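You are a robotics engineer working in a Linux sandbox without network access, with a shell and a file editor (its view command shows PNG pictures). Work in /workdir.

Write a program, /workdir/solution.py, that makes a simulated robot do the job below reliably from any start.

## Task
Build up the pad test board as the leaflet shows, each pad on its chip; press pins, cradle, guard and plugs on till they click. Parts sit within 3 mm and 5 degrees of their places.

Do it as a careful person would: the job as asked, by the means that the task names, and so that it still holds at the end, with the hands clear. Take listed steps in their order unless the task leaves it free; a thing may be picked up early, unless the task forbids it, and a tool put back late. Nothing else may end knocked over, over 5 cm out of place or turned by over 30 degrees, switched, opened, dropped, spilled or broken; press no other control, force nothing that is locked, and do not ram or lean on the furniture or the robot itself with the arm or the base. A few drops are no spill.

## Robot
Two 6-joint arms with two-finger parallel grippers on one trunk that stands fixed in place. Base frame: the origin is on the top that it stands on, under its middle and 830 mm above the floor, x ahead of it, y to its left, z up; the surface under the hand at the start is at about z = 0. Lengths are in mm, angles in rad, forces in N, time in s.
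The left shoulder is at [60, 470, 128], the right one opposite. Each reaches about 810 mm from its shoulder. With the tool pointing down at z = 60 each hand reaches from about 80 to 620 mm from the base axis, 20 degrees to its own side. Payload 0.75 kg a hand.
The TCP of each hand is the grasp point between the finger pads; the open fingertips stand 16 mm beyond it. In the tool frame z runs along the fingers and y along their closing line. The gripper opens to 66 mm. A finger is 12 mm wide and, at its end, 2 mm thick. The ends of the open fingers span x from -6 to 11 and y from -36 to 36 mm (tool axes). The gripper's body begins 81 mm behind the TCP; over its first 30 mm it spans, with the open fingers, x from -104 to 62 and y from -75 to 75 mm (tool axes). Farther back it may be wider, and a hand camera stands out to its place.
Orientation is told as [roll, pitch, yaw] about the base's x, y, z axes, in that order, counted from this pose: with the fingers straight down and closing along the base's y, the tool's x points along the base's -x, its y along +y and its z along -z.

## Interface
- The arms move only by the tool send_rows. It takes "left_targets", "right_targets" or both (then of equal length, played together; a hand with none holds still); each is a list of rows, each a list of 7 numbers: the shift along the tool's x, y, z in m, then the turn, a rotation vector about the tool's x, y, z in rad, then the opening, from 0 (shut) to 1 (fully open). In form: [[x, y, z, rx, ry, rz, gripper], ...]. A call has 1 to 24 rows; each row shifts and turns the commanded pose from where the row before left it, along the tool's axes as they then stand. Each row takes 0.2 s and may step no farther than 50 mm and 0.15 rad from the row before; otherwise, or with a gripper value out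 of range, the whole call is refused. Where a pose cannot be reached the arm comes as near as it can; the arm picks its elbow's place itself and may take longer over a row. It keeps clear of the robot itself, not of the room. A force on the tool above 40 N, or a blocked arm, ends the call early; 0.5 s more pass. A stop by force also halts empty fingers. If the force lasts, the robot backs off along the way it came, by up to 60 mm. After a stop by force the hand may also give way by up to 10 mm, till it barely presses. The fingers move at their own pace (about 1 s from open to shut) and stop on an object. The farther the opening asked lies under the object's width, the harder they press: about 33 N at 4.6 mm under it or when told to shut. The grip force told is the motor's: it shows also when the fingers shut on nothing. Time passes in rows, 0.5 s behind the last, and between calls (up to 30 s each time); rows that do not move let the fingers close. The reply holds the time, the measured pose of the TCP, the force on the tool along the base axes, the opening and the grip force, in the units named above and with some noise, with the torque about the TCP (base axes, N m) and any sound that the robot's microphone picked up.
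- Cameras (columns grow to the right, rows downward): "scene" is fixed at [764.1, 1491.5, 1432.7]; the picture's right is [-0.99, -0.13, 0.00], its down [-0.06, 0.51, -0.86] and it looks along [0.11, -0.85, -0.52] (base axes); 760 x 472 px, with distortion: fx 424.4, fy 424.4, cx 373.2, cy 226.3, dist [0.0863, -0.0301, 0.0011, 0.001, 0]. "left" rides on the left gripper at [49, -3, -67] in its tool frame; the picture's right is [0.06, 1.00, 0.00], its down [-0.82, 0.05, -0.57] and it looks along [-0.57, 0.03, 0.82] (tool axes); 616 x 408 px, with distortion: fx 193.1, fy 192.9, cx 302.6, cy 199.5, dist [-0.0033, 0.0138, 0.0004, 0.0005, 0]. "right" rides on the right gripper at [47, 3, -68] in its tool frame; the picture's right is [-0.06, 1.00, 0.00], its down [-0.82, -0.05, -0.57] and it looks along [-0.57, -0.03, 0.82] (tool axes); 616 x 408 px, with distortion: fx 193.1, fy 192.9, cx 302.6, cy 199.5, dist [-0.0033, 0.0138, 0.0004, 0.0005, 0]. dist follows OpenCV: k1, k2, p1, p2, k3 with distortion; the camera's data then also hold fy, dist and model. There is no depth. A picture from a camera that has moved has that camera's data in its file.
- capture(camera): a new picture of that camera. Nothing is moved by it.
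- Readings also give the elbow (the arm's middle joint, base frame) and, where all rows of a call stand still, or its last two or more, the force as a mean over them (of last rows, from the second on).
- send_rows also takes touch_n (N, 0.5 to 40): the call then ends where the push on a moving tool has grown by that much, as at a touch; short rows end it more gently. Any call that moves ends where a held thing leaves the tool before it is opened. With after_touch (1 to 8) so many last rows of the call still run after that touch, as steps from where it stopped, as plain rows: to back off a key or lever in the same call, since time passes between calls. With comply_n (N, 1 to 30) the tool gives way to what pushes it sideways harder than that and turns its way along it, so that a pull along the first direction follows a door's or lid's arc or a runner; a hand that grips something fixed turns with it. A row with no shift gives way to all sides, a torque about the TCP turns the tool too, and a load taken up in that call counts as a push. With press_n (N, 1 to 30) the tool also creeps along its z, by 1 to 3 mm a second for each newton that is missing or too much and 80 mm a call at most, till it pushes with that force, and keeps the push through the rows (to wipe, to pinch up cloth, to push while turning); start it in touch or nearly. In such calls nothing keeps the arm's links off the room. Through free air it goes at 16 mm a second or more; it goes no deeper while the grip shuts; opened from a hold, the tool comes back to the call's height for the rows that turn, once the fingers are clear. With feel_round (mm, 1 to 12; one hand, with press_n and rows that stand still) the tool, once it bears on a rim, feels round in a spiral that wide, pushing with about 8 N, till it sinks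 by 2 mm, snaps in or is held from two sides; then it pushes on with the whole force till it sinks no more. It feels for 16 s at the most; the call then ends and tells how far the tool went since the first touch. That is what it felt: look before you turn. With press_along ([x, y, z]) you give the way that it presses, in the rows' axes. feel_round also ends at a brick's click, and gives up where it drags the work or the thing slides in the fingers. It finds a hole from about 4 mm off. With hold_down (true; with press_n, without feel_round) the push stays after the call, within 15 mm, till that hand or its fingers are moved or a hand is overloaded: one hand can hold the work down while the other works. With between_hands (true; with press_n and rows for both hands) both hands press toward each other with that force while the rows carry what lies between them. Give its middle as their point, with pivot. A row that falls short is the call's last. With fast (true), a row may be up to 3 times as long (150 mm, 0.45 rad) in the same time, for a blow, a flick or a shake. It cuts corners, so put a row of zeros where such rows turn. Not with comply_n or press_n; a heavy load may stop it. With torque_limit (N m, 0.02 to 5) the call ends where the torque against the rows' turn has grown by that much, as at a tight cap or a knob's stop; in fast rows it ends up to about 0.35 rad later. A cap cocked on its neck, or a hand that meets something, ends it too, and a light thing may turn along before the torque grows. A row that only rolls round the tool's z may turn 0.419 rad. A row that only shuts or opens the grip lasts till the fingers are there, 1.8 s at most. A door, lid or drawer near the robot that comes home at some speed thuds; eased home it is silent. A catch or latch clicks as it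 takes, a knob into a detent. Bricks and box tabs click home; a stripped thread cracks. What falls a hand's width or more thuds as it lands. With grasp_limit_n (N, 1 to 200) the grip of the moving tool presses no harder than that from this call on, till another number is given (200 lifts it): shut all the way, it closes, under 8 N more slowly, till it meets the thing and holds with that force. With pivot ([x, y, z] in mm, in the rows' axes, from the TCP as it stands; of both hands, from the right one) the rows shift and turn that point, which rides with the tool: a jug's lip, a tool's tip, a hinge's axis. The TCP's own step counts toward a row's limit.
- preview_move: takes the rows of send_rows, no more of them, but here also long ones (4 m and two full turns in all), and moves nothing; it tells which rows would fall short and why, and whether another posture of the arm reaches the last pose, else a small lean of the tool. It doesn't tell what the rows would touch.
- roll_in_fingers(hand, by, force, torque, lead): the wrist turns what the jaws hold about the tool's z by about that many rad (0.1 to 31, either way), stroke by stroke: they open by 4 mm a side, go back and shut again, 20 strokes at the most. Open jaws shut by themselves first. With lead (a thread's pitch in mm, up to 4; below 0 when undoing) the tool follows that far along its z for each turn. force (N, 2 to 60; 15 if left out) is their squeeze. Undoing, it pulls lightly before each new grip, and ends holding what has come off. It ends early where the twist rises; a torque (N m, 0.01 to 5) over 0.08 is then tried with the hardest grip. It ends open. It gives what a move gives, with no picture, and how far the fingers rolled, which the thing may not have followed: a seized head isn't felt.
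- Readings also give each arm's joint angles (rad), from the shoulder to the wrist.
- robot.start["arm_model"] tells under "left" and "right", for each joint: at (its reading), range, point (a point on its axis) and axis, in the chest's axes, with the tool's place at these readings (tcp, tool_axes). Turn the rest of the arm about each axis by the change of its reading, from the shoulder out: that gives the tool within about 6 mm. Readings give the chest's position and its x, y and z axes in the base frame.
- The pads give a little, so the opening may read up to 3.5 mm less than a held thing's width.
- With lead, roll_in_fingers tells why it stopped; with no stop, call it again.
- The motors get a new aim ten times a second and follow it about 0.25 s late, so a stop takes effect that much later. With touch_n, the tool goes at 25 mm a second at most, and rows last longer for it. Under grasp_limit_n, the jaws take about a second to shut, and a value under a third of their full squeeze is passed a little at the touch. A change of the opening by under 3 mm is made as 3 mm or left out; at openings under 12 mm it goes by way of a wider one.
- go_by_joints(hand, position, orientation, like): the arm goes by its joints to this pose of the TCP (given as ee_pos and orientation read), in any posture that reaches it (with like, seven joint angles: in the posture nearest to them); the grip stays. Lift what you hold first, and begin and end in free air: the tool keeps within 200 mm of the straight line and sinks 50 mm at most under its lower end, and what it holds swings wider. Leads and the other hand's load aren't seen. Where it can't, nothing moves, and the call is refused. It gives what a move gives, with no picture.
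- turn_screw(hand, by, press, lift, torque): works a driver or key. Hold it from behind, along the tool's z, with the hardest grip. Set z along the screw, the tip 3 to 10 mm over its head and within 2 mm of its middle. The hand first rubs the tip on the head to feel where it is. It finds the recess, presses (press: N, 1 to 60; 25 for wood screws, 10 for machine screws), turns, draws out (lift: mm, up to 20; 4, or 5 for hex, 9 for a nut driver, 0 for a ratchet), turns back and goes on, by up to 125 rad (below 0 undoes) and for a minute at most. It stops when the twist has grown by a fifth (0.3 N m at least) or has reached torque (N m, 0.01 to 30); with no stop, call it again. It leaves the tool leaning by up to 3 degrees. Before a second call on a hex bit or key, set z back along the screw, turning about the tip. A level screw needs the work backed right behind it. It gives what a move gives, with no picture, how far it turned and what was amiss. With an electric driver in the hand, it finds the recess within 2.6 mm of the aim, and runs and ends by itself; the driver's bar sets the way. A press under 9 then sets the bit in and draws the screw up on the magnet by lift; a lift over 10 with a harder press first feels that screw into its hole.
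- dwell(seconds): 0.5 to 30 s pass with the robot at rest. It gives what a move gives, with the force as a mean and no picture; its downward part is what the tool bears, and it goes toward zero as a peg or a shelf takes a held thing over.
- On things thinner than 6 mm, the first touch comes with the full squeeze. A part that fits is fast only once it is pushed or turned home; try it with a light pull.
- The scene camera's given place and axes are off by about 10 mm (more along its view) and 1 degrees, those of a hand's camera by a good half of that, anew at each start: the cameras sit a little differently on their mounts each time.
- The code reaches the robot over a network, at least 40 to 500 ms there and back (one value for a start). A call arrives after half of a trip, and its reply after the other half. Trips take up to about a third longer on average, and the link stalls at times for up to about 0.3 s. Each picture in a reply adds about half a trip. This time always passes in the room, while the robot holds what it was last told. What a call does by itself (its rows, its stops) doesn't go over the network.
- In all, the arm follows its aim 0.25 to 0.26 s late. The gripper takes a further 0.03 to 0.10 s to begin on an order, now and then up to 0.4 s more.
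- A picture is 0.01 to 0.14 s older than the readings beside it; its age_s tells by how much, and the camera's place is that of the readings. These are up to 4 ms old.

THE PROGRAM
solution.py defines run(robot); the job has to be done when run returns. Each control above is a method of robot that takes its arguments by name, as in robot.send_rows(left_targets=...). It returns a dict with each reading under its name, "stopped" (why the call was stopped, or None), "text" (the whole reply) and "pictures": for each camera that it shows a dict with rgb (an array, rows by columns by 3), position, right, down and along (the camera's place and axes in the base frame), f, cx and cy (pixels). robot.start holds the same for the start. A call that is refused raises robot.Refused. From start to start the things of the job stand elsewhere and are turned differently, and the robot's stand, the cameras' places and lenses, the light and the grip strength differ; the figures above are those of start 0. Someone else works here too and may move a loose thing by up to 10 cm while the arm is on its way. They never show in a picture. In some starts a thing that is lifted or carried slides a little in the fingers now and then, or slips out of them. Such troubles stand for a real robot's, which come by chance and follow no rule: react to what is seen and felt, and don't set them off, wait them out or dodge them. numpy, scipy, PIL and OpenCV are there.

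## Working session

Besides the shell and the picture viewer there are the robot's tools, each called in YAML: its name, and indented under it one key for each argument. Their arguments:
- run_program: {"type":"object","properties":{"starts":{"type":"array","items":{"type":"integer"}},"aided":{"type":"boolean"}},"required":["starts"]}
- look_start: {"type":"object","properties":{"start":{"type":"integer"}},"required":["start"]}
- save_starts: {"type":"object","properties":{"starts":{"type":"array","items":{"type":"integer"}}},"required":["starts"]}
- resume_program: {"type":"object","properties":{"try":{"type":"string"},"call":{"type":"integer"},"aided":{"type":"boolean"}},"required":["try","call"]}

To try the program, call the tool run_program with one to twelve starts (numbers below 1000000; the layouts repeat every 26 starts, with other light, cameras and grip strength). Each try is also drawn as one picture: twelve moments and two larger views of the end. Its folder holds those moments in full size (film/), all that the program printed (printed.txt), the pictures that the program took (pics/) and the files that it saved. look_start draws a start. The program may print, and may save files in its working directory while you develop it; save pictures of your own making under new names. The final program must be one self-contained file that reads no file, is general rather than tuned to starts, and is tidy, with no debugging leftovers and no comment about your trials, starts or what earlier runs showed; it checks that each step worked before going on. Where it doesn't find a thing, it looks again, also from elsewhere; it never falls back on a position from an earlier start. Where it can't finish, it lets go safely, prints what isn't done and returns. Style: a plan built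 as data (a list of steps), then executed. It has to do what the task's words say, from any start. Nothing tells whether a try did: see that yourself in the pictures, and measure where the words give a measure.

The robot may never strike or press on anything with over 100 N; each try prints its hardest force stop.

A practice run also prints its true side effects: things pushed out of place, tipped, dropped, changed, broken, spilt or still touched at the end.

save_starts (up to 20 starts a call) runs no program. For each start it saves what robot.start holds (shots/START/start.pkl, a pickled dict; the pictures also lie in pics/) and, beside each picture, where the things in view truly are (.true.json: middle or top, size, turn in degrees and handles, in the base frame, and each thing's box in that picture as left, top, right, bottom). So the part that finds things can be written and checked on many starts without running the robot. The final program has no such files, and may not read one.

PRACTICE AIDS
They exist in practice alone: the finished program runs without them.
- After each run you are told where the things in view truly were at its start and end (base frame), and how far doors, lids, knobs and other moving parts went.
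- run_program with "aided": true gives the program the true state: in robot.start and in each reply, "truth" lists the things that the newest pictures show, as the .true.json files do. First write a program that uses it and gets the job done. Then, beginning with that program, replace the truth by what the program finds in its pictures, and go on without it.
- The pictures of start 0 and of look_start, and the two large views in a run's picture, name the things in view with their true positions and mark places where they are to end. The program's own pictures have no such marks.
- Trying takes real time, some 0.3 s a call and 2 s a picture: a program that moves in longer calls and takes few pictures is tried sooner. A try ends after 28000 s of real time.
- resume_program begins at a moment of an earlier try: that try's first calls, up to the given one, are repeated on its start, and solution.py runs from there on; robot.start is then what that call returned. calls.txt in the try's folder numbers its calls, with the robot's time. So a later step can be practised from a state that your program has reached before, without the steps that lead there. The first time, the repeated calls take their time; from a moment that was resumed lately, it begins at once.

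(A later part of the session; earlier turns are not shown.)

```bash
cd /workdir && cat src/j_scene.py src/i_rods.py
```

```text
# ---------------------------------------------------------------- finding things

WORKSPACE = np.array([(-80, -620), (900, 620)])


def paper_share(shots, where):
    """How much of the leaflet's sheet, if it stood there, is brighter than most of each picture."""
    spots = lattice((-190, 190, 7), (0.1, 0.9, 5))
    spots = apply(where, np.c_[spots[:, 0], 153 * spots[:, 1] - 96, 262 * spots[:, 1] + 2])
    bright = []
    for shot in shots:
        pixels = shot.project(spots)
        values = shot.sample(shot.smooth, pixels).mean(1)[shot.shows(pixels)]
        bright.extend(values > np.median(shot.smooth[::8, ::8].mean(2)[shot.free[::8, ::8]]))
    return np.mean(bright or 0)


def paint_seen(shots, kind, where):
    """How well the pictures show a part's paint at each group of its spots, and at none of its foils.

    The foils of a plug lie around it, and count only where they are seen past it."""
    def levels(groups, past):
        for points in groups:
            values = []
            for shot in shots:
                eye, pixels = apply(inverse(where), shot.camera[:3, 3]), shot.project(apply(where, points))
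                seen = shot.shows(pixels) & ~(past & kind.shape.hides(eye, 2 * points - eye, -1))
                values.extend(colour_match(kind.paint, shot.sample(shot.smooth, pixels)[None])[0][seen])
            yield from [np.mean(values)] if values else []

    if not kind.paint:
        return 1.0
    spots, foils = list(levels(kind.spots, False)), list(levels(kind.foils, kind in PLUGS))
    return min(spots) - max(foils, default=0) if spots and (foils or not kind.foils) else 0.0


def ripple(shots, where, low, high):
    """How much the pictures' brightness changes along a stretch of a rod, on a log scale."""
    heights = np.arange(low, high, 0.6)
    points = apply(where, lattice((-1.5, 1.5, 2), (-1.5, 1.5, 2), (heights[0], heights[-1], len(heights))))
    changes = [np.abs(np.gradient(np.log(shot.sample(shot.smooth, pixels).mean(1) + 8).reshape(4, -1), axis=1)).mean()
               for shot in shots for pixels in [shot.project(points)] if shot.shows(pixels).all()]
    return np.log(np.mean(changes or 0.02) + 0.005)


def likeness(shots, kind, where):
    """How far, from 0 to 1, the surface of a part at this pose looks as it should; a pin is known by its spring."""
    if kind is not PIN:
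        return ramp(paint_seen(shots, kind, where), -0.3 if kind in PLUGS else -0.2, 0.5 if kind in PLUGS else 0.33)
    if where[2, 2] > 0.9:
        return 0.85
    coil = ripple(shots, where, 18.5, 28.5) - 0.5 * ripple(shots, where, 32.5, 39.5)
    return ramp(coil + 0.7 * np.clip(paint_seen(shots, kind, where), -1, 1), -2.5, -0.3)


class Scene(Bench):
    """The bench, and what the pictures tell about the things on it."""

    def __init__(self, arms):
        super().__init__(arms, [Thing(POST, np.eye(4))] + [Thing(FOOT, shift(*arm.told.stand[:2, 3])) for arm in arms])
        self.rng = np.random.default_rng(0)
        self.board, self.assembly, self.mounted = None, copy.copy(BOARD), []
        self.leaflet_home, self.last_seen, self.overview = None, None, []
        self.handled, self.misses, self.unsure = {}, [], False

    def loose(self, kind):
        return [thing for thing in self.of(kind) if thing not in self.mounted]

    def taken(self, kind, where, but=()):
        """Whether a known part is in the way of one at this pose; large parts may sit over mounted ones."""
        return any(gaps(thing.kind.solids, thing.pose, apply(where, kind.head)[None, None], np.zeros(1))[0] < 1
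                   for thing in self.things if thing.kind.holds and thing not in but
                   and (kind.round or thing.kind is kind or thing not in self.mounted))

    def likely_places(self, kind):
        """The poses of rods that stand in their rack, and the seat that a part of this kind was on its way to."""
        trays = self.of(SINK_TRAY if kind is PIN else FAN_TRAY) if kind.round else []
        seats = [self.board.pose @ self.handled[kind]] if kind in self.handled else []
        return [tray.pose @ shift(*hole) for tray in trays for hole in tray.kind.holes] + seats

    def place_board(self, where):
        self.board.pose = where
        for thing in self.mounted:
            thing.pose = where @ thing.seat

    def add_mounted(self, thing, seat):
        thing.seat, kind, whole = seat, thing.kind, self.assembly
        self.mounted.append(thing)
        self.handled.pop(kind)
        self.place_board(self.board.pose)
        whole.shape = whole.shape.joined(kind.shape, seat[:3, 3])
        whole.sketch = whole.sketch.joined(kind.sketch, seat[:3, 3])

    def screen(self, shots, *but):
        """Tell the pictures which things stand in the view."""
        for shot in shots:
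            shot.blockers = [(thing.kind.shape, thing.pose) for thing in self.things if thing not in but]
        return shots

    def find_board(self, shots):
        """Find the board in pictures whose cameras are only roughly known; True if both arms saw it."""
        board = Thing(BOARD, None)
        sightings = [sight(shot, board, guesses, 14, self.rng) for shot in shots if (guesses := green_patches(shot))]
        sightings = [each for each in sightings if each]
        if not sightings:
            return False
        poses = np.array([shot.camera @ seen for shot, _, seen, _ in sightings])
        agree = (norm(poses[:, None, :2, 3] - poses[:, :2, 3], axis=2) < 130) & (poses[:, :2, 0] @ poses[:, :2, 0].T > 0.8)
        board.pose = poses[agree.sum(1).argmax()]
        sightings = [each for each, good in zip(sightings, agree[agree.sum(1).argmax()]) if good]
        self.things = [thing for thing in self.things if thing is not self.board] + [board]
        self.board = board
        adjust(self.arms, sightings)
        return len({shot.arm for shot, _, _, _ in sightings}) == len(self.arms)

    def calibrate(self, shots, doubts):
        """Refine the arms' models on the board and the trays, which lie within doubt mm of where they seem."""
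        for doubt in doubts:
            for shot in shots:
                shot.refresh()
            sightings = [sight(self.screen([shot], thing)[0], thing, [thing.pose], doubt, self.rng)
                         for thing in self.of(BOARD, SINK_TRAY, FAN_TRAY) for shot in shots
                         if self.share_seen(shot, thing) > 0.4]
            if any(sightings):
                adjust(self.arms, [each for each in sightings if each])
                self.place_board(self.board.pose)
        for shot in shots:
            shot.refresh()

    def share_seen(self, shot, thing):
        """How much of a thing's outline the picture shows from near enough."""
        line = shot.camera[:3, 3] - thing.centre
        if norm(line) > 650 or line[2] < 0.45 * norm(line):
            return 0
        whole = thing.kind.sketch.outline(apply(inverse(thing.pose), shot.camera[:3, 3]))[0]
        return len(self.screen([shot], thing)[0].outline(thing.kind.sketch, thing.pose)[0]) / len(whole)

    def find_furniture(self, shots):
        """Find the leaflet, the signs and the trays."""
        self.things = self.of(POST, FOOT, BOARD)
        wide = PlanView(shots, (-250, -780), (920, 780), 5, self)
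        self.things += [Thing(SIGN, where) for score, where in wide.suggest(SIGN, (), 1, 0) if score > 0.25]
        self.pick_out(shots, wide, LEAFLET, 14)
        close = PlanView(shots, *WORKSPACE, 3.5, self)
        for kind in (SINK_TRAY, FAN_TRAY):
            self.pick_out(shots, close, kind, 4)

    def pick_out(self, shots, plan, kind, count):
        """Add the likeliest of the places for a large thing that stands on the top."""
        sigma, candidates = spread((15, 12, 0.01), (0.01, 0.01, 3)), []
        self.screen(shots)
        for score, where in plan.suggest(kind, (), count, 30):
            if all(norm(where[:2, 3] - thing.pose[:2, 3]) > 130 for thing in self.things):
                for slide in (0, -25, 25):
                    fit = fit_shape(shots, kind.sketch, where @ shift(slide), sigma, (10, 7, 5, 3))
                    paper = paper_share(shots, fit.pose) - 0.7 if kind is LEAFLET else 0
                    candidates.append((fit.score * min(1, fit.count / 100) + score + paper / 2, fit.pose))
        score, where = max(candidates, key=lambda pair: pair[0], default=(0, None))
        if score > 0.55:
            self.things.append(Thing(kind, where))

    def find_again(self, shots, thing):
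        """Note where a tray or the board has been moved to; False if the pictures don't show it."""
        kind, old = self.assembly if thing is self.board else thing.kind, flat(*thing.pose[:2, 3], 0, heading(thing.pose))
        plan = PlanView(shots, old[:2, 3] - 290, old[:2, 3] + 290, 3, Bench(self.arms, self.of(LEAFLET, SIGN)))
        guesses = [where for _, where in plan.suggest(thing.kind, (), 8, 25, 80) if where[:2, 0] @ old[:2, 0] > 0.3]
        sigma, fits = spread((10, 10, 0.01), (0.01, 0.01, 3)), []
        for shot in shots:
            shot.blockers = [(other.kind.shape, other.pose) for other in self.of(LEAFLET, SIGN)]
        for guess in [old] + guesses:
            near = [shot for shot in shots if norm(shot.camera[:3, 3] - guess[:3, 3]) < 520] or shots
            fits.append(fit_shape(near, kind.sketch, guess, sigma, (10, 7, 5, 3, 2)))
        fit = max(fits, key=lambda each: each.score * min(1, each.count / 150))
        note("again", kind.name, np.array([each.score for each in fits]), fit.count, to_twist(inverse(old) @ fit.pose) / spread(1, 1))  #D
        if fit.score < 0.35 or fit.count < 100:
            return False
        thing.pose = flat(*fit.pose[:2, 3], 0, heading(fit.pose))
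        self.place_board(self.board.pose)
        return True

    def see_trays(self, shots):
        """Note where close pictures put the trays; False if one isn't where it was."""
        for tray in self.of(SINK_TRAY, FAN_TRAY):
            if near := [shot for shot in self.screen(shots, tray) if norm(shot.camera[:2, 3] - tray.centre[:2]) < 230]:
                fit = fit_shape(near, tray.kind.shape, tray.pose, spread((2, 2, 0.01), (0.01, 0.01, 0.6)), (5, 3, 2, 1.5))
                if fit.count > 100 and fit.score < 0.3:
                    return False
                if fit.count > 100 and fit.score > 0.55:
                    tray.pose = fit.pose
        return True

    def fit_part(self, shots, kind, guess):
        if is_lying(kind, guess):
            sigma = spread((1.2, 1.5, 2.5), (4, 4 if leans(kind, guess) else 0.7, 0.01))
            return best_fit(shots, kind, [guess], sigma, self.rng, 2, 6)
        return best_fit(shots, kind, [guess], spread(4, (5, 5, 0.01 if kind.round else 5)), self.rng, 2, 12)

    def merit(self, shots, kind, fit):
        """How sure it is, from 0 to 1, that a loose part lies where the fit puts it."""
        points = apply(fit.pose, kind.skin)
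        afloat = abs((points[:, 2] - self.level(points)).min()) - 4 * kind.rise
        afloat *= not any(gaps(thing.kind.solids, thing.pose, points[None], 0 * points[:, 0])[0] < 3 for thing in self.mounted)
        framed = max(shot.shows(shot.project(points)).mean() for shot in shots)
        head = apply(fit.pose, kind.head)
        trust = 0.8 ** sum(norm((head - miss)[:2]) < 8 for miss in self.misses) * 0.9 ** leans(kind, fit.pose)
        if self.level(head, -6) == BOARD.ground:
            trust *= 0.75 * (kind in self.handled)
        return (trust * fit.score * min(1, fit.count / 30) * ramp(afloat, 30, 5) * ramp(framed, 0.4, 0.85)
                * likeness(shots, kind, fit.pose))

    def recognise(self, shots, kind, around, reach, but=()):
        """The merits and poses, best first, of the parts of a kind that close pictures show around a place."""
        others = [thing for thing in self.things if thing not in but]
        half = reach + max(kind.size) / 2 + 8
        plan = PlanView(self.screen(shots, *but), around[:2] - half, around[:2] + half, 1 + max(kind.size) / 120, self)
        found = plan.suggest(kind, others, 3 - kind.round, 9, 15, kind.rests[kind.round:])
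        if kind.round:
            lying = [each for each in lying_rods(self, shots, kind, around, reach + 14) if not self.taken(kind, each[1], but)]
            found += distinct([each for each in lying if each[0] > 0.55 * lying[0][0]], [np.zeros(3), kind.head], 5, 7)
        guesses = [where for _, where in found]
        guesses += [where for where in self.likely_places(kind) if norm(where[:2, 3] - around[:2]) < half]
        guesses += [thing.pose for thing in but]
        fits = [self.fit_part(shots, kind, guess) for guess in guesses]
        return distinct([(self.merit(shots, kind, fit), fit.pose) for fit in fits], [kind.head], 0.8 * kind.width, 4)


# ---------------------------------------------------------------- lying rods

def is_lying(kind, where):
    return kind.round and abs(where[2, 2]) < 0.92


def leans(kind, where):
    return is_lying(kind, where) and abs(where[2, 2] - kind.rests[0][2, 2]) > 0.06


def radii(kind, heights):
    """A rod's radius at each of these heights."""
    low, high = kind.solids[:, 0], kind.solids[:, 1]
    heights = np.array(heights)[:, None]
    return ((heights >= low[:, 2]) * (heights <= high[:, 2]) * high[:, 0]).max(1)


def settled(bench, kind, ways):
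    """The tips and axes of rods that have sunk onto the ground, be it level or stepped.

    Each way holds x and y of the rod's centre of weight, its heading, and by how much the ground may lie higher
    and farther along the rod than it is thought to."""
    heights, balance = np.r_[0:kind.size[2]:3, kind.size[2]], 0.63 * kind.size[2]
    places, level = ways[:, :3] * (1, 1, 0), np.c_[np.cos(ways[:, 2]), np.sin(ways[:, 2]), 0 * ways[:, 2]]
    floor = bench.level(places[:, None] + level[:, None] * (heights - balance + ways[:, 4:])[..., None])
    floor, slopes = floor + radii(kind, heights), np.arange(-0.6, 0.45, 0.04)
    rises = np.array([(floor - (heights - balance) * slope).max(1) for slope in slopes])
    slope = slopes[rises.argmin(0), None]
    axes = level * np.sqrt(1 - slope ** 2) + slope * UP
    return places + np.outer(rises.min(0) + ways[:, 3], UP) - balance * axes, axes


class RodView:
    """A picture, made ready for trying very many poses of a rod that lies around a place."""

    def __init__(self, shot, kind, around):
        self.shot, self.kind, self.scale = shot, kind, shot.focal[0] / norm(shot.camera[:3, 3] - around)
        edges = edge_field(shot.smooth, 0.03) * shot.free[..., None]
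        self.edges = cv2.GaussianBlur(np.float32(edges), (0, 0), 0.4 + 0.4 * self.scale)
        self.paint = colour_match(kind.paint, shot.smooth)

    def marks(self, tips, axes):
        """How well each rod's flanks, its paint and, of a pin, the coils of its spring show."""
        def sample(image, heights, aside):
            return shot.sample(image, tip + np.c_[heights] * run + self.scale * np.c_[aside] * normal).mean(1)

        def lengthwise(heights, aside):
            return (sample(self.edges, heights, aside) * doubled[:, 0]).sum(1)

        kind, shot = self.kind, self.shot
        tip, top = (shot.project(tips + height * axes)[:, None] for height in (0, kind.size[2]))
        run = (top - tip) / kind.size[2]
        normal = unit(run[..., ::-1] * (-1, 1))
        doubled = np.stack([normal[..., 0] ** 2 - normal[..., 1] ** 2, 2 * normal.prod(2)], -1)
        edges = [np.maximum(lengthwise(np.array(heights), side * radii(kind, heights)), 0) + 0.1
                 for heights in kind.flanks for side in (-1, 1)]
        if kind is PIN:
            edges += 2 * [np.maximum(-lengthwise(np.arange(19, 30, 2), 0), 0) + 0.15]
        spots, foils = ([sample(self.paint, group[:, 2], group[:, 1]) for group in groups]
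                        for groups in (kind.spots, kind.foils))
        return np.prod(edges, 0) ** 0.25 * (0.3 + ramp(np.min(spots, 0) - np.mean(foils, 0), -0.3, 0.6))


def lying_rods(bench, shots, kind, around, reach):
    """The scores and poses of the rods that would best explain the pictures within reach of a place."""
    views, rng = [RodView(shot, kind, around) for shot in shots], bench.rng
    bounds = np.array((reach, reach, np.pi, 1.5, 5))
    ways = rng.uniform(-bounds, bounds, (int(min(24000, 3000 + 10 * reach ** 2)), 5)) + (*around[:2], 0, 0.3, 0)
    for share in (1, 0.4, 0):
        tips, axes = settled(bench, kind, ways)
        scores = sum(view.marks(tips, axes) for view in views)
        order = np.argsort(-scores)[:2000]
        cells = np.floor(np.c_[ways[order, :3], axes[order, 2]] / (5, 5, 0.4, 0.12))
        best = order[np.sort(np.unique(cells, axis=0, return_index=True)[1])[:100]]
        ways = np.tile(ways[best], (40, 1))
        ways[len(best):] += rng.normal(size=ways[len(best):].shape) * share * (1.5, 1.5, 0.1, 1, 2)
        ways[:, 3:] = np.clip(ways[:, 3:], (-3, -6), (3, 6))
    return [(scores[k], along(tips[k], axes[k])) for k in best[:50]]
```

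```bash
cd /workdir && cat src/f_arm.py src/h_bench.py
```

```text
# ---------------------------------------------------------------- arm control

OPEN = 66.0
STIFFNESS = np.array([160, 220, 250, 55, 115, 15]) * 1000
# How far a small step of each joint may miss (rad) when it goes on the way it went, and when it turns back.
SCATTER_ON = np.array([0.3, 0.7, 0.5, 1.2, 0.9, 1.5]) / 1000
SCATTER_BACK = np.array([0.6, 4.0, 1.5, 2.0, 1.5, 2.5]) / 1000


class Setback(Exception):
    """Something went wrong; its text tells what."""


def play(q):
    """How far each joint's aim has to lead it before its friction lets it move."""
    lean = max(np.sin(q[1]), -0.4)
    return np.array([2.5, 16.5 + 12 * lean, 5 - 2 * lean, 2, 2.8, 3]) / 1000


def sag(q):
    """Where each joint's aim lies from the joint when it just bears the arm's weight."""
    return np.array([0, -15 - 23 * max(np.sin(q[1]), -0.4), -9, 0, 0, 0]) / 1000


class Arm:
    """One arm: what it reads, what its motors aim at, and how both differ from the truth."""

    def __init__(self, robot, name):
        self.robot, self.name = robot, name
        self.told = Linkage(robot.start["arm_model"][name], robot.start["chest position"])
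        self.link, self.width, self.load, self.clicks = copy.copy(self.told), OPEN, None, 0
        self.mount = inverse(self.read(robot.start)) @ camera_pose(robot.start["pictures"][name])
        self.lens, self.aim, self.strain = self.mount, self.q + sag(self.q), np.zeros(6)
        self.failures = []

    def read(self, reply):
        orientation = Rotation.from_euler("xyz", reply[self.name + "_orientation"]).as_matrix()
        tool = pose(orientation @ DOWNWARD, reply[self.name + "_ee_pos"])
        self.q = self.told.solve(tool)[0]
        self.opening = reply[self.name + "_opening"]
        self.force = np.array(reply[self.name + "_ft_force"])
        self.reply = reply
        self.clicks += "snap" in reply["text"] or "click" in reply["text"]
        heard(self, reply)  #D
        return tool

    @property
    def tool(self):
        return self.link.forward(self.q)

    @property
    def lead(self):
        """How far each joint's aim lies ahead of it, against friction or against what the tool touches."""
        return self.aim - self.q - sag(self.q)

    def send(self, aims, rest=1, **options):
        """Take the motors' aim through these joint angles, then rest; False if it was cut short."""
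        steps = []
        for aim in aims:
            for count in itertools.count(1):
                poses = self.told.forward(np.linspace(self.aim, aim, count + 1))
                moves = np.array([to_twist(inverse(a) @ b) for a, b in zip(poses, poses[1:])])
                if norm(moves[:, :3], axis=1).max() < 48 and norm(moves[:, 3:], axis=1).max() < 0.145:
                    break
            steps.extend(moves)
            self.aim = aim
        rows = [[*(step[:3] / 1000).tolist(), *step[3:].tolist(), float(self.width / OPEN)]
                for step in steps + [np.zeros(6)] * rest]
        for first in range(0, len(rows), 24):
            self.read(self.robot.send_rows(**{self.name + "_targets": rows[first:first + 24]}, **options))
            if self.reply["stopped"] or "out of reach" in self.reply["text"]:
                self.aim = self.q + (0 if self.reply["stopped"] else sag(self.q))
                return False
        return True

    def follow(self, path, rest=1, **options):
        """Go through joint angles, leading each joint by its play."""
        path, lead, aims = np.vstack([self.q, path]), self.lead, []
        for before, after in zip(path, path[1:]):
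            lead = np.where(np.abs(after - before) > 3e-4, np.sign(after - before) * play(after), 0.6 * lead)
            aims.append(after + sag(after) + lead)
        if not self.send(aims, rest, **options):
            return False
        if np.abs(path[-1] - path[0]).max() > 0.1:
            self.aim = self.q + sag(self.q) + 0.7 * lead
        return True

    def line(self, target, pace=25.0):
        """Move the tool straight to a pose, by pace mm a row."""
        return self.follow(self.link.solve(between(self.tool, target, pace))[0])

    def error(self, target, point):
        """How far a point of the tool lies from its place at the target pose."""
        return apply(self.tool, point) - apply(target, point)

    def creep(self, target, point, span, leeway=0, push=None):
        """One small step that is likeliest to bring a point of the tool, and what lies span mm beside it, to its
        place at the target pose, give or take leeway mm. Joints that would only add scatter stay.

        With push, the point also leans down with that force; without, it is taken to move freely."""
        levers, axes = self.link.levers(self.q, apply(self.tool, point))
        tolerance = spread(np.array((0.15, 0.15, 0.3)) + leeway, (0.6, 0.6, 0.15 / span / DEG))
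        matrix = np.hstack([levers, axes]).T / tolerance[:, None]
        error = np.r_[-self.error(target, point), to_twist(target @ inverse(self.tool))[3:]] / tolerance
        used = np.array(list(itertools.product((0, 1), repeat=6)))
        steps = np.linalg.pinv(matrix * used[:, None]) @ error
        scatter = used * np.where(steps * self.lead > 0, SCATTER_ON, SCATTER_BACK) * norm(matrix, axis=0)
        step = steps[(np.square(steps @ matrix.T - error) + np.square(scatter)).sum(1).argmin()]
        if np.abs(step).max() > 0.4 or (np.abs(self.q + step - self.told.limits.mean(1)) > np.ptp(self.told.limits, axis=1) / 2).any():
            raise Setback(f"the {self.name} arm can't reach there")
        moving, limit = np.abs(step) > 3e-4, play(self.q)
        lead = np.where(moving, np.sign(step) * limit, 0.6 * np.clip(self.lead - self.strain, -limit, limit))
        self.strain = -(push or 0) * levers[:, 2] / STIFFNESS
        if not self.send([self.q + 0.9 * step + sag(self.q) + lead + self.strain]):
            return False
        if push is None:
            self.aim = self.aim + 0.5 * moving * (lead - self.lead)
        return True

    def settle(self, target, point, span=8, across=0.3, tries=9):
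        """Glide down to a pose in ever shorter steps, till a point of the tool is within across mm of its place."""
        for _ in range(tries):
            error, rotation = self.error(target, point), to_twist(target @ inverse(self.tool))[3:]
            trace(self, "settle", error, rotation / DEG, 1000 * self.lead, self.force)  #D
            if abs(error[2]) < max(across, 0.8) and np.hypot(norm(error[:2]), span * rotation[2]) < across:
                return True
            height = max(error[2] / 2 - 1, 0)
            if self.force[2] > 15 or not self.creep(shift(z=height) @ target, point, span, 0.2 * height):
                break
        return False

    def lower(self, target, point, force, until, span=8, stride=2.0):
        """Go straight down till a point of the tool is until mm above its place at the target pose, till something
        clicks, or till it leans with that force on what holds it up; gives the height that is left."""
        clicks, push, height = self.clicks, max(self.force[2] - 12, 0), self.error(target, point)[2]
        for _ in range(40):
            if height < until + 0.3 or self.clicks > clicks or self.force[2] > force or push > force + 6:
                break
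            before, down = height, min(stride, height - until + 0.5)
            moved = self.creep(shift(z=height - down) @ target, point, span, push=push)
            height = self.error(target, point)[2]
            trace(self, "lower", self.error(target, point), to_twist(target @ inverse(self.tool))[3:] / DEG, push, self.force)  #D
            push = max(push + 3.5 * np.clip(1 - 1.5 * (before - height) / down, -1, 1), 0)
            if not moved:
                break
        return height

    def relax(self):
        """Stop leaning on what lies under the tool."""
        if self.force[2] > 8:
            upward = np.sign(self.link.levers(self.q, self.tool[:3, 3])[0][:, 2]) * (0, 1, 1, 0, 1, 0)
            self.send(np.linspace(self.aim, self.q + sag(self.q) + 0.3 * upward * play(self.q), 3)[1:])
        self.strain = np.zeros(6)

    def grip(self, width, **options):
        self.width = np.clip(width, 0, OPEN)
        return self.send([], **options)

    def look(self):
        self.read(self.robot.dwell(seconds=0.5))
        return Shot(self.robot.capture(camera=self.name)["pictures"][self.name], self)


# ---------------------------------------------------------------- keeping clear

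REACH = 598.0
LOWEST = np.array([-2.0, -1.6, 0.3, -2.4, 0.25, -2.94])
HIGHEST = np.array([2.0, 1.17, 2.75, 2.4, 2.13, 2.94])


def hand_points():
    """Points on the skin of the shut gripper, in the tool's frame, how each moves with the opening, and the
    room that each needs."""
    parts = [lattice((-30, 32, 4), (-75, 75, 9), (-110, -81, 2)),
             lattice((32, 62, 3), (-13, 13, 3), (-95, -66, 3)),
             lattice((-108, -40, 4), (-25, 25, 3), (-150, -100, 3))]
    levels, sides = (-80, -52, -27, -10, 16.4), [0] * sum(map(len, parts))
    for z in (16.4, 13, 9, 4, -3, -10, -18, -27, -39, -52, -66):
        back, front, thickness = (np.interp(z, levels, values) for values in (
            (-28, -28, -17, -11, -1.4), (32, 32, 21, 13.6, 8.4), (24, 24, 24, 13.7, 2)))
        layer = lattice((back, front, 3 if z > 0 else 5), (0, thickness, 2), (z, z, 1))
        parts += [layer, layer * (1, -1, 1)]
        sides += [0.5] * len(layer) + [-0.5] * len(layer)
    points = np.vstack(parts)
    return points, np.outer(sides, (0, 1, 0)), 0.05 * norm((points - FINGERTIP) * (1, 0, 1), axis=1)


HAND = hand_points()


def arm_balls(link, q):
    """Centres and radii of balls that enclose the arm, up to the gripper's motor."""
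    elbow, wrist, tool, axes = link.chain(q)
    shoulder, tcp, across = link.stand[:3, 3], tool[..., :3, 3], axes[..., 1, :]
    centres = [shoulder + (elbow - shoulder) * share + side * across
               for share in np.linspace(0.4, 1, 9) for side in (-20, 20)]
    centres += [elbow + (wrist - elbow) * share for share in np.linspace(0.08, 1, 12)]
    centres += [wrist + (tcp - wrist) * share for share in (0.18, 0.36)]
    return np.stack(centres, -2), np.r_[[28] * 18, 42, 38, [32] * 8, 42, 45, 48, 45]


def within_reach(q, distance):
    return (distance < REACH) & (q > LOWEST).all(-1) & (q < HIGHEST).all(-1)


def at_height(link, q, height):
    """The same postures with the tool at another height, drawn in where the reach ends."""
    tool = link.forward(q)
    tool[..., 2, 3] = height
    wrist = tool[..., :3, 3] - tool[..., :3, :3] @ (link.hand + link.tip) - link.stand[:3, 3]
    allowed = np.sqrt(np.maximum(REACH ** 2 - wrist[..., 2] ** 2, 1e4))
    tool[..., :2, 3] -= wrist[..., :2] * np.maximum(1 - allowed / norm(wrist[..., :2], axis=-1), 0)[..., None]
    return np.clip(q + wrap(link.solve(tool)[0] - q), np.minimum(q, LOWEST), np.maximum(q, HIGHEST))


def random_attitudes(rng, count, pitches, roll):
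    """Tool poses at the origin that point down, turned anyhow and leaning within these bounds (degrees)."""
    angles = rng.uniform((-180, pitches[0], -roll), (180, pitches[1], roll), (count, 3))
    tools = np.tile(np.eye(4), (count, 1, 1))
    tools[:, :3, :3] = Rotation.from_euler("ZYX", angles, degrees=True).as_matrix() @ DOWNWARD
    return tools


class Thing:
    def __init__(self, kind, where):
        self.kind, self.pose, self.seat, self.girth, self.shows = kind, where, None, 0, True

    @property
    def centre(self):
        return apply(self.pose, self.kind.middle)


def gaps(solids, where, points, margins):
    """For each set of points (n, k, 3): its least distance from the boxes, up to 60 mm."""
    low, high = solids[:, 0].min(0), solids[:, 1].max(0)
    squares = np.square(points - apply(where, (low + high) / 2)).sum(-1)
    rows, columns = np.nonzero(squares < np.square(norm(high - low) / 2 + margins + 60))
    local = apply(inverse(where), points[rows, columns])[:, None]
    outside = np.maximum(solids[:, 0] - local, local - solids[:, 1])
    distance = norm(np.maximum(outside, 0), axis=2) + np.minimum(outside.max(2), 0)
    least = np.full(len(points), 60.0)
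    np.minimum.at(least, rows, distance.min(1) - margins[columns])
    return least


class Bench:
    """All that is known to stand on the bench, the places where fingers have caught on it, and ways to pass it."""

    def __init__(self, arms, things):
        self.arms, self.things, self.snags = arms, list(things), []

    def of(self, *kinds):
        return [thing for thing in self.things if thing.kind in kinds]

    def other(self, arm):
        return self.arms[arm is self.arms[0]]

    def nearest_arm(self, point):
        return min(self.arms, key=lambda arm: norm(arm.link.stand[:3, 3] - point))

    def on_top(self, points):
        """Which points lie among the things that stand on the top, and so on the top itself."""
        corners = np.vstack([apply(thing.pose, thing.kind.size * lattice((-0.5, 0.5, 2), (-0.5, 0.5, 2), (0, 0, 1)))
                             for thing in self.of(FOOT, BOARD, SINK_TRAY, FAN_TRAY)])
        return Delaunay(corners[:, :2]).find_simplex(points[..., :2]) >= 0

    def level(self, points, margin=0):
        """The height of the ground (bare top, tray or board) under each point."""
        height = np.zeros(points.shape[:-1])
        for thing in self.of(SINK_TRAY, FAN_TRAY, BOARD):
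            over = np.abs(apply(inverse(thing.pose), points)) < thing.kind.size / 2 + margin
            height[over[..., :2].all(-1)] = thing.kind.ground
        return height

    def room(self, arm, q, opening, but=(), wary=0):
        """For each posture (rows) the gap to the ground, the robot itself and each thing (columns), all things
        taken as wary mm wider."""
        q = np.atleast_2d(q)
        skin, margins = HAND[0] + HAND[1] * np.broadcast_to(opening, len(q))[:, None, None], HAND[2]
        if arm.load:
            load = np.tile(apply(arm.load.pose, arm.load.kind.skin), (len(q), 1, 1))
            skin, margins = np.hstack([skin, load]), np.r_[margins, np.zeros(load.shape[1])]
        tool = arm.link.forward(q)
        balls, radii = arm_balls(arm.link, q)
        points = np.concatenate([skin @ np.swapaxes(tool[:, :3, :3], 1, 2) + tool[:, None, :3, 3], balls], 1)
        margins = np.r_[margins, radii]
        other = self.other(arm)
        balls, radii = arm_balls(other.link, other.q)
        balls = np.vstack([balls[::3], other.link.stand[:3, 3] - 50 * UP, apply(other.tool, (0, 0, -70))])
        radii = np.r_[radii[::3] + 35, 110, 110][:, None]
        obstacles = [(np.stack([balls - radii, balls + radii], 1), np.eye(4))]
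        obstacles += [(thing.kind.solids, thing.pose) for thing in self.things if thing not in but]
        room = np.transpose([(points[..., 2] - self.level(points, 2 + wary) - margins).min(1)]
                            + [gaps(*obstacle, points, margins + wary) for obstacle in obstacles])
        hand = points[:, :skin.shape[1]] - arm.link.stand[:3, 3] * (1, 1, 0)
        turret = np.maximum(norm(hand[..., :2], axis=2) - np.where(hand[..., 2] < 110, 122, 98), hand[..., 2] - 245)
        room[:, 1] = np.minimum(room[:, 1], turret.min(1))
        return room

    def route(self, arm, goal, but=()):
        """Joint angles to goal that keep a gap above all that lies on the way; None if there are none."""
        link, opening = arm.link, max(arm.opening, arm.width)
        tucked = [np.r_[end[0], -0.3, 1.9, 0, 1.5, end[5]] for end in (arm.q, goal)]
        tall = [False, True] + [thing.kind.size[2] > 100 for thing in self.things if thing not in but]
        best, spare = None, self.room(arm, [arm.q, goal], opening, but).min(0)
        for corners in ([arm.q, goal], [arm.q, *tucked, goal]):
            legs = []
            for start, end in zip(corners, corners[1:]):
                length = np.abs((end - start) * (550, 550, 450, 250, 250, 170)).max()
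                legs.append(np.linspace(start, end, int(length / 20) + 2))
            flat_way = np.vstack(legs)
            ends = link.forward(flat_way[[0, -1]])[:, 2, 3]
            gap = np.where(tall, np.minimum(spare - 1, 6), np.clip(4 * len(flat_way), 8, 35 if arm.load else 45))
            height, tight = np.full(len(flat_way), ends.min()), np.arange(len(flat_way))
            while len(tight) and height.max() < 430:
                postures = at_height(link, flat_way[tight], height[tight])
                lack = (gap - self.room(arm, postures, opening, but)).max(1)
                tight = tight[lack > 0]
                height[tight] += lack[lack > 0] + 4
            if len(tight):
                continue
            height[[0, -1]] = np.maximum(height[[0, -1]], ends)
            index = np.arange(len(height))
            height = (height - 20 * np.maximum(np.abs(index[:, None] - index) - 1, 0)).max(1)
            rise = np.linspace(ends[0], height[0], int((height[0] - ends[0]) / 20) + 2)[1:-1]
            fall = np.linspace(height[-1], ends[1], int((height[-1] - ends[1]) / 15) + 2)[1:-1]
            way = at_height(link, flat_way[np.r_[0 * rise, index, 0 * fall - 1].astype(int)], np.r_[rise, height, fall])
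            if (self.room(arm, way, opening, but) > np.minimum(spare, gap / 2) - 2).all():
                if best is None or height.max() < best[0] - 80:
                    best = height.max(), np.vstack([way, goal])
                if height.max() < ends.max() + 120:
                    break

    def views(self, arm, point, distance, rng, lean=45, but=()):
        """Free postures that show the point from about that distance, and how steeply each looks."""
        tools = random_attitudes(rng, 300, (-lean, lean / 2), lean / 2)
        sights = distance * tools[:, :3, :3] @ unit(np.array([-0.12, 0, 1]))
        tools[:, :3, 3] = point - sights - tools[:, :3, :3] @ arm.lens[:3, 3]
        q, reach = arm.link.solve(tools)
        good = np.flatnonzero(within_reach(q, reach + 10))
        if len(good):
            good = good[self.room(arm, q[good], OPEN).min(1) > 15]
        lines = point - sights[:, None] * np.linspace(0.2, 1, 25)[:, None]
        for thing in self.things:
            if len(good) and thing not in but:
                good = good[gaps(thing.kind.solids, thing.pose, lines[good], np.zeros(25)) > 10]
        return q[good], -sights[good, 2] / distance
```

```bash
cd /workdir && cat src/m_survey.py; cat devlib.py; cat x/dbg0.py x/dbg1.py
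```

```text
# ---------------------------------------------------------------- getting the bearings

def overlook(scene):
    """Pictures of the whole bench from both hands, whose cameras are placed on the way."""
    for arm in scene.arms:
        arm.follow(np.linspace(arm.q, at_height(arm.link, arm.q, max(320, arm.tool[2, 3])), 6)[1:], 0)
    for arm in scene.arms:
        sweep(arm, lookout(arm, *LOOKOUTS[0]))
    shots = []
    for arm in scene.arms:
        placed = False
        for place in LOOKOUTS:
            sweep(arm, lookout(arm, *place))
            shots.append(arm.look())
            if not placed:
                arm.grip(20)
                placed = find_lens(arm, [shots[-1], arm.look()])
                arm.grip(OPEN)
        sweep(arm, lookout(arm, *LOOKOUTS[0]))
        if not placed:
            raise Setback(f"the {arm.name} camera doesn't show the fingers")
    for shot in shots:
        shot.refresh()
    return shots


def get_bearings(scene):
    """Find the board, the trays and the leaflet, and learn how each arm differs from its readings."""
    scene.overview += overlook(scene)
    scene.find_board(scene.overview)
    if not scene.board:
        raise Setback("the board isn't to be seen")
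    scene.calibrate(scene.overview, (8,))
    scene.find_furniture(scene.overview)
    for arm in scene.arms:
        for distance in np.linspace(340, 230, 8):
            scene.overview += look_at(scene, arm, scene.board.centre, distance, [scene.board], anyhow=True)
        park(scene, arm)
    scene.find_board(scene.overview)
    scene.calibrate(scene.overview, (8, 3))
    scene.find_furniture(scene.overview)
    for kind in (SINK_TRAY, FAN_TRAY, LEAFLET):
        if not scene.of(kind):
            raise Setback(f"the {kind.name} isn't to be seen")


# ---------------------------------------------------------------- the leaflet

LEAFLET_HOLD = shift(0, 57, 264) @ turn("x", -30.3 * DEG) @ shift(z=-12) @ pose(DOWNWARD)
LEAFLET_LIFT = 55


def find_leaflet(scene, arm):
    """Look at the leaflet from above and note where it stands; False if it isn't near where it was."""
    leaflet, = scene.of(LEAFLET)
    shots = []
    for x in (-170, 170, 0):
        shots += look_at(scene, arm, apply(leaflet.pose, (x, 20, 200)), 260, [leaflet])
    scene.screen(shots, leaflet)
    fit = best_fit(shots, LEAFLET, [leaflet.pose], spread((25, 25, 0.01), (0.01, 0.01, 6)), scene.rng, 8, 40, 0.5)
    note("leaflet", fit.score, fit.count, to_twist(inverse(leaflet.pose) @ fit.pose) / spread(1, 1))  #D
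    found = fit.score > 0.25 and paper_share(shots, fit.pose) > 0.6
    if found:
        leaflet.pose = flat(*fit.pose[:2, 3], 0, heading(fit.pose))
    return found


def leaflet_way(scene, arm, goal):
    """The least gap, and the leaflet's poses, on its best way round the arm's turret to goal."""
    leaflet, = scene.of(LEAFLET)
    axis = shift(*arm.link.stand[:2, 3])
    start, end = (inverse(axis) @ shift(z=LEAFLET_LIFT) @ where for where in (leaflet.pose, goal))
    swing = np.diff([np.arctan2(where[1, 3], where[0, 3]) for where in (start, end)])[0]
    ways = []
    for inward in (0, 15, 30, 45, -15):
        drawn = shift(*-inward * unit(start[:2, 3])) @ start
        round_ = [turn("z", angle) @ drawn for angle in np.linspace(0, swing, int(abs(swing) / 0.05) + 2)]
        way = axis @ np.vstack([between(start, drawn, 12), round_, between(round_[-1], end, 12)])
        skin = LEAFLET.skin @ np.swapaxes(way[:, :3, :3], 1, 2) + way[:, None, :3, 3]
        gap = min(gaps(thing.kind.solids, thing.pose, skin, np.zeros(skin.shape[1]))[2:-2].min(initial=60)
                  for thing in scene.of(POST, SIGN))
        ways.append((min(gap, norm(skin[..., :2] - axis[:2, 3], axis=2).min() - 70, 25), way))
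    return max(ways, key=lambda pair: pair[0])


def carry_leaflet(scene, arm, goal):
    """Take the leaflet by its top edge and stand it at goal."""
    leaflet, = scene.of(LEAFLET)
    make_way(scene, arm)
    for _ in range(5):
        if not find_leaflet(scene, arm):
            scene.things.remove(leaflet)
            shots = [shot for place in OUTER_LOOKOUTS + LOOKOUTS[:6] for shot in [look_from(arm, place)]]
            scene.pick_out(shots, PlanView(shots, (-500, -1000), (700, 1000), 5, scene), LEAFLET, 14)
            leaflet, = scene.of(LEAFLET) or [leaflet]
            scene.things = [thing for thing in scene.things if thing is not leaflet] + [leaflet]
            continue
        miss = to_twist(inverse(goal) @ leaflet.pose)
        if norm(miss[:3]) < 22 and norm(miss[3:]) < 8 * DEG:
            return park(scene, arm)
        gap, way = leaflet_way(scene, arm, goal)
        hold = min((LEAFLET_HOLD, LEAFLET_HOLD @ turn("z", np.pi)),
                   key=lambda each: abs(arm.link.solve(leaflet.pose @ each)[0][5]))
        note("way", gap, arm.link.solve(leaflet.pose @ hold)[0])  #D
        arm.grip(OPEN)
        go(scene, arm, arm.link.solve(leaflet.pose @ hold @ shift(z=-75))[0])
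        if not arm.line(leaflet.pose @ hold, 6):
            arm.line(leaflet.pose @ hold @ shift(z=-75), 15)
            continue
        arm.settle(leaflet.pose @ hold, FINGERTIP, across=2, tries=3)
        arm.grip(0)
        note("gripped", arm.opening, arm.force)  #D
        if arm.opening > 1 and arm.line(way[0] @ hold, 8) and arm.follow(arm.link.solve(way @ hold)[0]):
            arm.settle(way[-1] @ hold, FINGERTIP, across=3, tries=3)
        reached = arm.tool @ inverse(hold)
        leaflet.pose = flat(*reached[:2, 3], 0, heading(reached))
        if arm.opening > 1:
            arm.line(shift(z=6) @ leaflet.pose @ hold, 6)
            arm.lower(leaflet.pose @ hold, FINGERTIP, 8, -3)
            arm.relax()
        note("set", arm.opening, arm.force, arm.tool[:3, 3] - (goal @ hold)[:3, 3])  #D
        arm.grip(OPEN)
        arm.line(arm.tool @ shift(z=-75), 15)
    raise Setback("the leaflet doesn't stand where it should")


def look_from(arm, place):
    arm.follow(np.linspace(arm.q, at_height(arm.link, arm.q, max(310, arm.tool[2, 3])), 6)[1:], 0)
    sweep(arm, lookout(arm, *place))
    return arm.look()


def set_leaflet_aside(scene):
    """If the leaflet stands between an arm and the parts, stand it on the bare top beside that arm."""
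    leaflet, = scene.of(LEAFLET)
    home = leaflet.pose if scene.leaflet_home is None else scene.leaflet_home
    arm = scene.nearest_arm(home[:3, 3])
    axis = shift(*arm.link.stand[:2, 3])
    if norm(home[:2, 3] - axis[:2, 3]) > 400:
        return
    make_way(scene, arm)
    shots = [look_from(arm, place) for place in OUTER_LOOKOUTS]
    plan = PlanView(shots, axis[:2, 3] - 750, axis[:2, 3] + 750, 5, scene)
    scene.things += [Thing(SIGN, where) for score, where in plan.suggest(SIGN, scene.of(SIGN), 1, 0) if score > 0.25]
    for swing in (125, 135, 115, 145, 105):
        goal = axis @ turn("z", -arm.link.side * swing * DEG) @ inverse(axis) @ home
        note("aside", swing, plan.clutter(LEAFLET, goal), leaflet_way(scene, arm, goal)[0])  #D
        if plan.clutter(LEAFLET, goal) < 0.015 and leaflet_way(scene, arm, goal)[0] > 0:
            scene.leaflet_home = home
            return carry_leaflet(scene, arm, goal)
    park(scene, arm)


def put_leaflet_back(scene):
    if scene.leaflet_home is not None:
        carry_leaflet(scene, scene.nearest_arm(scene.leaflet_home[:3, 3]), scene.leaflet_home)
        scene.leaflet_home = None
import glob,os
_src=open('/workdir/x/dbg0.py').read()+'RESUME=None;QUIET=0\n'+''.join(open(f).read() for f in sorted(glob.glob('/workdir/src/*.py')))+open('/workdir/x/dbg1.py').read()
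exec(compile(_src,'SRC','exec'))
import pickle
from dev import zoom,save,pics,camT
def draw(shot,items,sc=3,box=None,grid=0):
    px=[shot.project(apply(w,shot.outline(s,w)[0])) for s,w in items]
    if box is None:
        a=np.vstack(px); 
        if len(a)==0: a=np.array([[0,0],[616,408]])
        box=(max(0,int(a[:,0].min())-15),max(0,int(a[:,1].min())-15),min(616,int(a[:,0].max())+15),min(408,int(a[:,1].max())+15))
    o=zoom(shot.rgb,box,sc,grid)
    for p in px:
        for u,v in p: cv2.circle(o,(int(((u-box[0]+.5)*sc-.5)*8),int(((v-box[1]+.5)*sc-.5)*8)),8,(255,0,255),-1,cv2.LINE_AA,3)
    return o
def fit_params(make,par,free,views,reaches=(4,3,2,1.5,1.5),sigma=None,verbose=True):
    """views: list of [shot,pose]; joint fit of params and per-view poses"""
    par=dict(par)
    for reach in reaches:
        base=make(par); alts=[make({**par,k:par[k]+1e-3}) for k in free]
        J=[];O=[];W=[]; n=len(free)+6*len(views)
        for i,(shot,w) in enumerate(views):
            tc=inverse(shot.camera)@w; eye=inverse(tc)[:3,3]
            pts,tan=base.edges(eye); ok=~base.hides(eye,pts)&shot.shows(shot.pixels(apply(tc,pts)))
            px,nr=shot.normals(tc,pts[ok],tan[ok]); off,st=shot.crossings(px,nr,reach)
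            j=np.zeros((ok.sum(),n))
            for k,a in enumerate(alts):
                q=a.edges(eye)[0]
                if len(q)!=len(pts): continue
                j[:,k]=((shot.pixels(apply(tc,q[ok]))-px)*nr).sum(1)/1e-3
            for k,s in enumerate(np.eye(6)*1e-4): j[:,len(free)+6*i+k]=((shot.pixels(apply(tc@from_twist(s),pts[ok]))-px)*nr).sum(1)/1e-4
            J.append(j);O.append(off);W.append(np.clip((st-.015)/.05,0,1))
        J=np.vstack(J);O=np.concatenate(O);W=np.concatenate(W); x=np.zeros(n)
        D=np.diag(np.r_[np.ones(len(free))*.3,np.tile(1/np.square(spread(30,10) if sigma is None else sigma),len(views))])
        for s in(1,.6,.4,.3,.3):
            w=W/(1+((O-J@x)/max(s*reach,.5))**2)**2; H=J.T@(J*w[:,None])+D; x=np.linalg.solve(H,J.T@(w*O))
        for k,name in enumerate(free): par[name]+=x[k]
        for i,v in enumerate(views): v[1]=v[1]@from_twist(x[len(free)+6*i:][:6])
    sd=np.sqrt(np.diag(np.linalg.inv(H)))*.5
    if verbose: print(' '.join(f'{k}={par[k]:.2f}({sd[i]:.2f})' for i,k in enumerate(free)), 'score',(W*np.exp(-.5*((O-J@x)/.7)**2)).mean())
    return par
def unpack(d):
    s=Shot.__new__(Shot); s.__dict__.update(d); s.smooth=cv2.GaussianBlur(s.rgb.astype(np.float32),(0,0),.6); s.blockers=[]; return s
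def crop(s,P,half,size=300,gamma=.6,upright=True):
    """virtual camera aimed at P, upright"""
    C=s.camera[:3,3]; z=unit(np.array(P)-C); x=unit(np.cross(z,UP)); y=np.cross(z,x); g=np.linspace(-half,half,size)
    X=np.array(P)+g[None,:,None]*x+g[:,None,None]*y
    o=cv2.remap(s.rgb,s.project(X).astype(np.float32),None,cv2.INTER_CUBIC)
    return (255*(o/255.)**gamma).astype(np.uint8)
np.set_printoptions(linewidth=200,suppress=True,precision=2)
class _R: pass
def load(run,calibrated=True):
    d=pickle.load(open(glob.glob(f'/workdir/runs/{run}/data.pkl')[-1],'rb')); r=_R(); r.start=d['start']
    arms={h:Arm(r,h) for h in('left','right')}
    for a,(l,lens,lf) in zip(arms.values(),d['cal']):
        a.lens_fit=lf; a.lens=lf[0]
        if calibrated: a.link.__dict__.update(l); a.lens=lens
    shots=[]
    for l in d['log']:
        a=arms[l['hand']]; a.opening=l['opening']; p=dict(l['picture']); p['rgb']=cv2.imdecode(p['rgb'],1)
        a.q=l['q']; s=Shot(p,a); s.tag=l['tag']; s.at=l.get('at'); s.truth=l['truth']; shots.append(s)
    d['truth']=[t for t in d['truth'] if 'size' in t]; d['arms']=list(arms.values()); d['shots']=shots; d['robot']=r
    return d
def true(d,name): return [t for t in d['truth'] if t['name']==name]
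def ortho(s,W,z,half,res=1,grid=20):
    g=np.arange(-half,half,res); X=np.stack([*np.meshgrid(g,-g),np.full((len(g),)*2,z)],-1); px=s.project(apply(W,X))
    o=cv2.remap(s.rgb,px.astype(np.float32),None,cv2.INTER_CUBIC); o[~s.shows(px,0)]//=3
    if grid:
        for v in np.arange(-(half//grid)*grid,half,grid):
            p=int((v+half)/res); cv2.line(o,(p,0),(p,6),(255,255,0)); cv2.line(o,(0,p),(6,p),(255,255,0))
            if v%(2*grid)==0: cv2.putText(o,str(int(v)),(p-10,18),0,.35,(255,255,0)); cv2.putText(o,str(int(-v)),(8,p+4),0,.35,(255,255,0))
    return o
ALL=[os.path.basename(os.path.dirname(f)) for f in sorted(glob.glob('/workdir/runs/01[89]_*/data.pkl'),key=lambda f:int(f.split('start')[1].split('/')[0]))]
KINDS={k.name:k for k in list(globals().values()) if isinstance(k,Kind)}
def scene(r):
    d=load(r); things,cal=pickle.load(open('/workdir/v/big.pkl','rb'))[r]; sc=Scene(d['arms'])
    for a,(l,lens,lf) in zip(sc.arms,cal): a.link.__dict__.update(l); a.lens=lens; a.q=np.array([-0.09,-0.22,1.48,0,1.78,-0.35])
    for s in d['shots']: s.refresh()
    sc.things+=[Thing(KINDS[n],w) for n,w in things if n!='camera post']; sc.board=sc.of(BOARD)[0]; return d,sc
import json
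def state(run,tag='end'): return undump(f'/workdir/runs/{run}/state_{tag}.pkl')[0]
def run_pics(run): return sorted(glob.glob(f'/workdir/runs/{run}/pics/*_[lr]*.png'),key=lambda f:int(os.path.basename(f).split('_')[0]))
def pic_shot(sc,f,opening=66):
    p=json.load(open(f[:-3]+'json')); p['rgb']=cv2.imread(f)[...,::-1]; a=sc.arms['right' in os.path.basename(f)]; a.opening=opening
    a.q=a.told.solve(camera_pose(p)@inverse(a.mount))[0]; return Shot(p,a)
def why(sc,th,where=None,opening=None,n=3):
    k=th.kind; where=th.pose if where is None else where; lying=k.round and abs(where[2,2])<.95
    tools=upright(k,where)@(k.turns[::12] if lying else k.turns)@np.array([h.pose for h in k.holds])[:,None]
    names=['ground','robot']+[t.kind.name for t in sc.things if t is not th]
    for arm in sc.arms:
        q,r=arm.link.solve(tools); ok=within_reach(q,r)&(tools[...,2,2]<-.45); idx=np.argwhere(ok)
        if not len(idx): print('  ',arm.name,'out of reach',r.min().round()); continue
        room=sc.room(arm,q[ok],opening or k.width+6,[th]); room[:,0]+=2.5
        for i in np.argsort(-room.min(1))[:n]:
            print('  ',arm.name,'hold',idx[i],'lean',int(np.degrees(np.arccos(-tools[tuple(idx[i])][2,2]))),[(names[j],round(float(room[i,j]),1)) for j in np.argsort(room[i])[:3]])
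def planmap(sc,extra=(),pts=(),s=0.55):
    img=np.full((int(1300*s),int(1100*s),3),255,np.uint8); P=lambda p:np.rint(np.c_[(p[:,0]+150)*s,(650-p[:,1])*s]).astype(np.int32)
    for t in list(sc.things)+list(extra):
        B=list(t.kind.solids)+([np.array([-t.kind.size/2,t.kind.size/2])] if 'tray' in t.kind.name else [])
        for b in B: cv2.polylines(img,[cv2.convexHull(P(apply(t.pose,lattice(*((a,c,2) for a,c in b.T)))))],True,(255,0,0) if t in extra else (0,0,0))
    for p in pts: cv2.circle(img,tuple(P(np.array([p]))[0].tolist()),1,(0,160,0),-1)
    return img
import pickle,time,sys,os,traceback
import numpy as np
np.set_printoptions(linewidth=200,suppress=True,precision=2)
class DBG: calls=0; now=0; truth={}; last=None; scene=None; views=[]
def _f(v):
    if isinstance(v,(float,np.floating)): return f'{v:.2f}'
    if isinstance(v,np.ndarray): return '['+' '.join(f'{x:.2f}'.rstrip('0').rstrip('.') if abs(x)<10 else f'{x:.0f}' for x in v.ravel())+']'
    return str(v)
def note(*a): print(f'  #{DBG.calls}',*map(_f,a),flush=True)
def heard(arm,reply):
    for l in reply['text'].split('\n'):
        if l.startswith('heard') or 'out of reach' in l: note('TEXT',arm.name,l[:120])
    if reply.get('stopped'): note('STOPPED',arm.name,str(reply['stopped'])[:140],arm.force)
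TN={'heat sink':'heat sink','cradle':'fan cradle','guard':'fan guard','fan':'cooling fan','pin':'push pin','pad':'gap pad','plug':'sensor plug'}
def check_truth(thing):
    n=thing.kind.name; n=TN.get(n) or TN[n.split()[-1]]; T=[np.array(t['centre']) for t in DBG.truth.get(n,[])]
    if T:
        e=min((thing.centre-t for t in T),key=np.linalg.norm); note('  truth',thing.kind.name,thing.centre,'err',e,'tilt',int(np.degrees(np.arccos(thing.pose[2,2].clip(-1,1)))),'!!!' if np.linalg.norm(e)>8 else '')
def keep(shots,kind,where,prior=None):
    DBG.views.append((DBG.calls,kind,where,[copy.copy(s) for s in shots])); DBG.views[-1][3][0].prior=prior
def trace(arm,*a):
    with open('trace.txt','a') as f: print(f'#{DBG.calls}',*map(_f,a),file=f)


class Spy:
    def __init__(s,robot): s.__dict__['r']=robot
    def __getattr__(s,k):
        f=getattr(s.r,k)
        if k in('start','Refused'): return f
        def g(**a):
            r=f(**a); DBG.calls+=1; DBG.last=r; DBG.now=r.get('time',DBG.now)
            for t in r.get('truth') or []:
                if 'size' in t: DBG.truth[t['name']]=[u for u in DBG.truth.get(t['name'],[]) if norm(np.subtract(u['centre'],t['centre']))>6]+[t]
            return r
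        return g
def _shot_state(s):
    d=dict(s.__dict__); d['rgb']=cv2.imencode('.png',d['rgb'])[1]; d.pop('smooth'); d['free']=np.packbits(d['free'],1); d['blockers']=[]; return d
def _shot_load(s,d):
    s.__dict__.update(d); s.rgb=cv2.imdecode(d['rgb'],1); s.free=np.unpackbits(d['free'],1).astype(bool); s.smooth=cv2.GaussianBlur(s.rgb.astype(np.float32),(0,0),.6)
Shot.__getstate__=_shot_state; Shot.__setstate__=_shot_load
_G=globals()
class _P(pickle.Pickler):
    def persistent_id(s,o):
        if isinstance(o,Spy): return 'robot'
        if isinstance(o,Kind):
            for k,v in _G.items():
                if v is o: return k
        if isinstance(o,type) and _G.get(o.__name__) is o and o.__module__==Arm.__module__: return o.__name__
class _U(pickle.Unpickler):
    robot=None
    def persistent_load(s,k): return _U.robot if k=='robot' else _G[k]
def dump(obj,path):
    with open(path,'wb') as f: _P(f,2).dump(obj)
def undump(path): return _U(open(path,'rb')).load()
def snapshot(scene,tag):
    o=scene.overview; scene.overview=[]
    for a in scene.arms: a.reply={k:v for k,v in a.reply.items() if k!='pictures'}
    dump((scene,DBG.calls),f'state_{tag}.pkl'); scene.overview=o
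_carry_out=carry_out
def carry_out(scene,step):
    DBG.scene=scene; k=[i for i,s in enumerate(PLAN+TIDYING) if s is step]
    if k: snapshot(scene,k[0])
    t=time.time(); c=time.process_time(); print(f'== {k} {step.what} call {DBG.calls} t={DBG.now:.0f}',flush=True); ok=_carry_out(scene,step); note('ok' if ok else 'FAILED',f'{time.time()-t:.0f}s cpu {time.process_time()-c:.0f}s'); return ok
_run=run
def run(robot):
    spy=_U.robot=Spy(robot)
    try:
        if RESUME and robot.start['time']>0:
            for name,step,steps in RESUME:
                f=f'/workdir/runs/{name}/state_{step}.pkl'; scene,DBG.calls=undump(f if os.path.exists(f) else f'/workdir/runs/{name}/state_end.pkl')
                if all(norm(np.subtract(a.reply[a.name+'_ee_pos'],robot.start[a.name+'_ee_pos']))<8 for a in scene.arms): break
            else: raise Exception('no matching state')
            for a in scene.arms: a.__dict__={**dict(strain=np.zeros(6),aim=a.q+sag(a.q),failures=[]),**a.__dict__}
            scene.__dict__={**Scene(scene.arms).__dict__,**scene.__dict__}
            if isinstance(scene.handled,set): scene.handled={}
            scene.assembly.__dict__={**BOARD.__dict__,**scene.assembly.__dict__}
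            for k in steps:
                if not carry_out(scene,(PLAN+TIDYING)[k]): break
        else: _run(spy)
    except Exception: print(traceback.format_exc()[-900:])
    finally:
        if DBG.scene: snapshot(DBG.scene,'end')
        if DBG.views: dump(DBG.views,'views.pkl')
    if QUIET: print("-"*1990)
```

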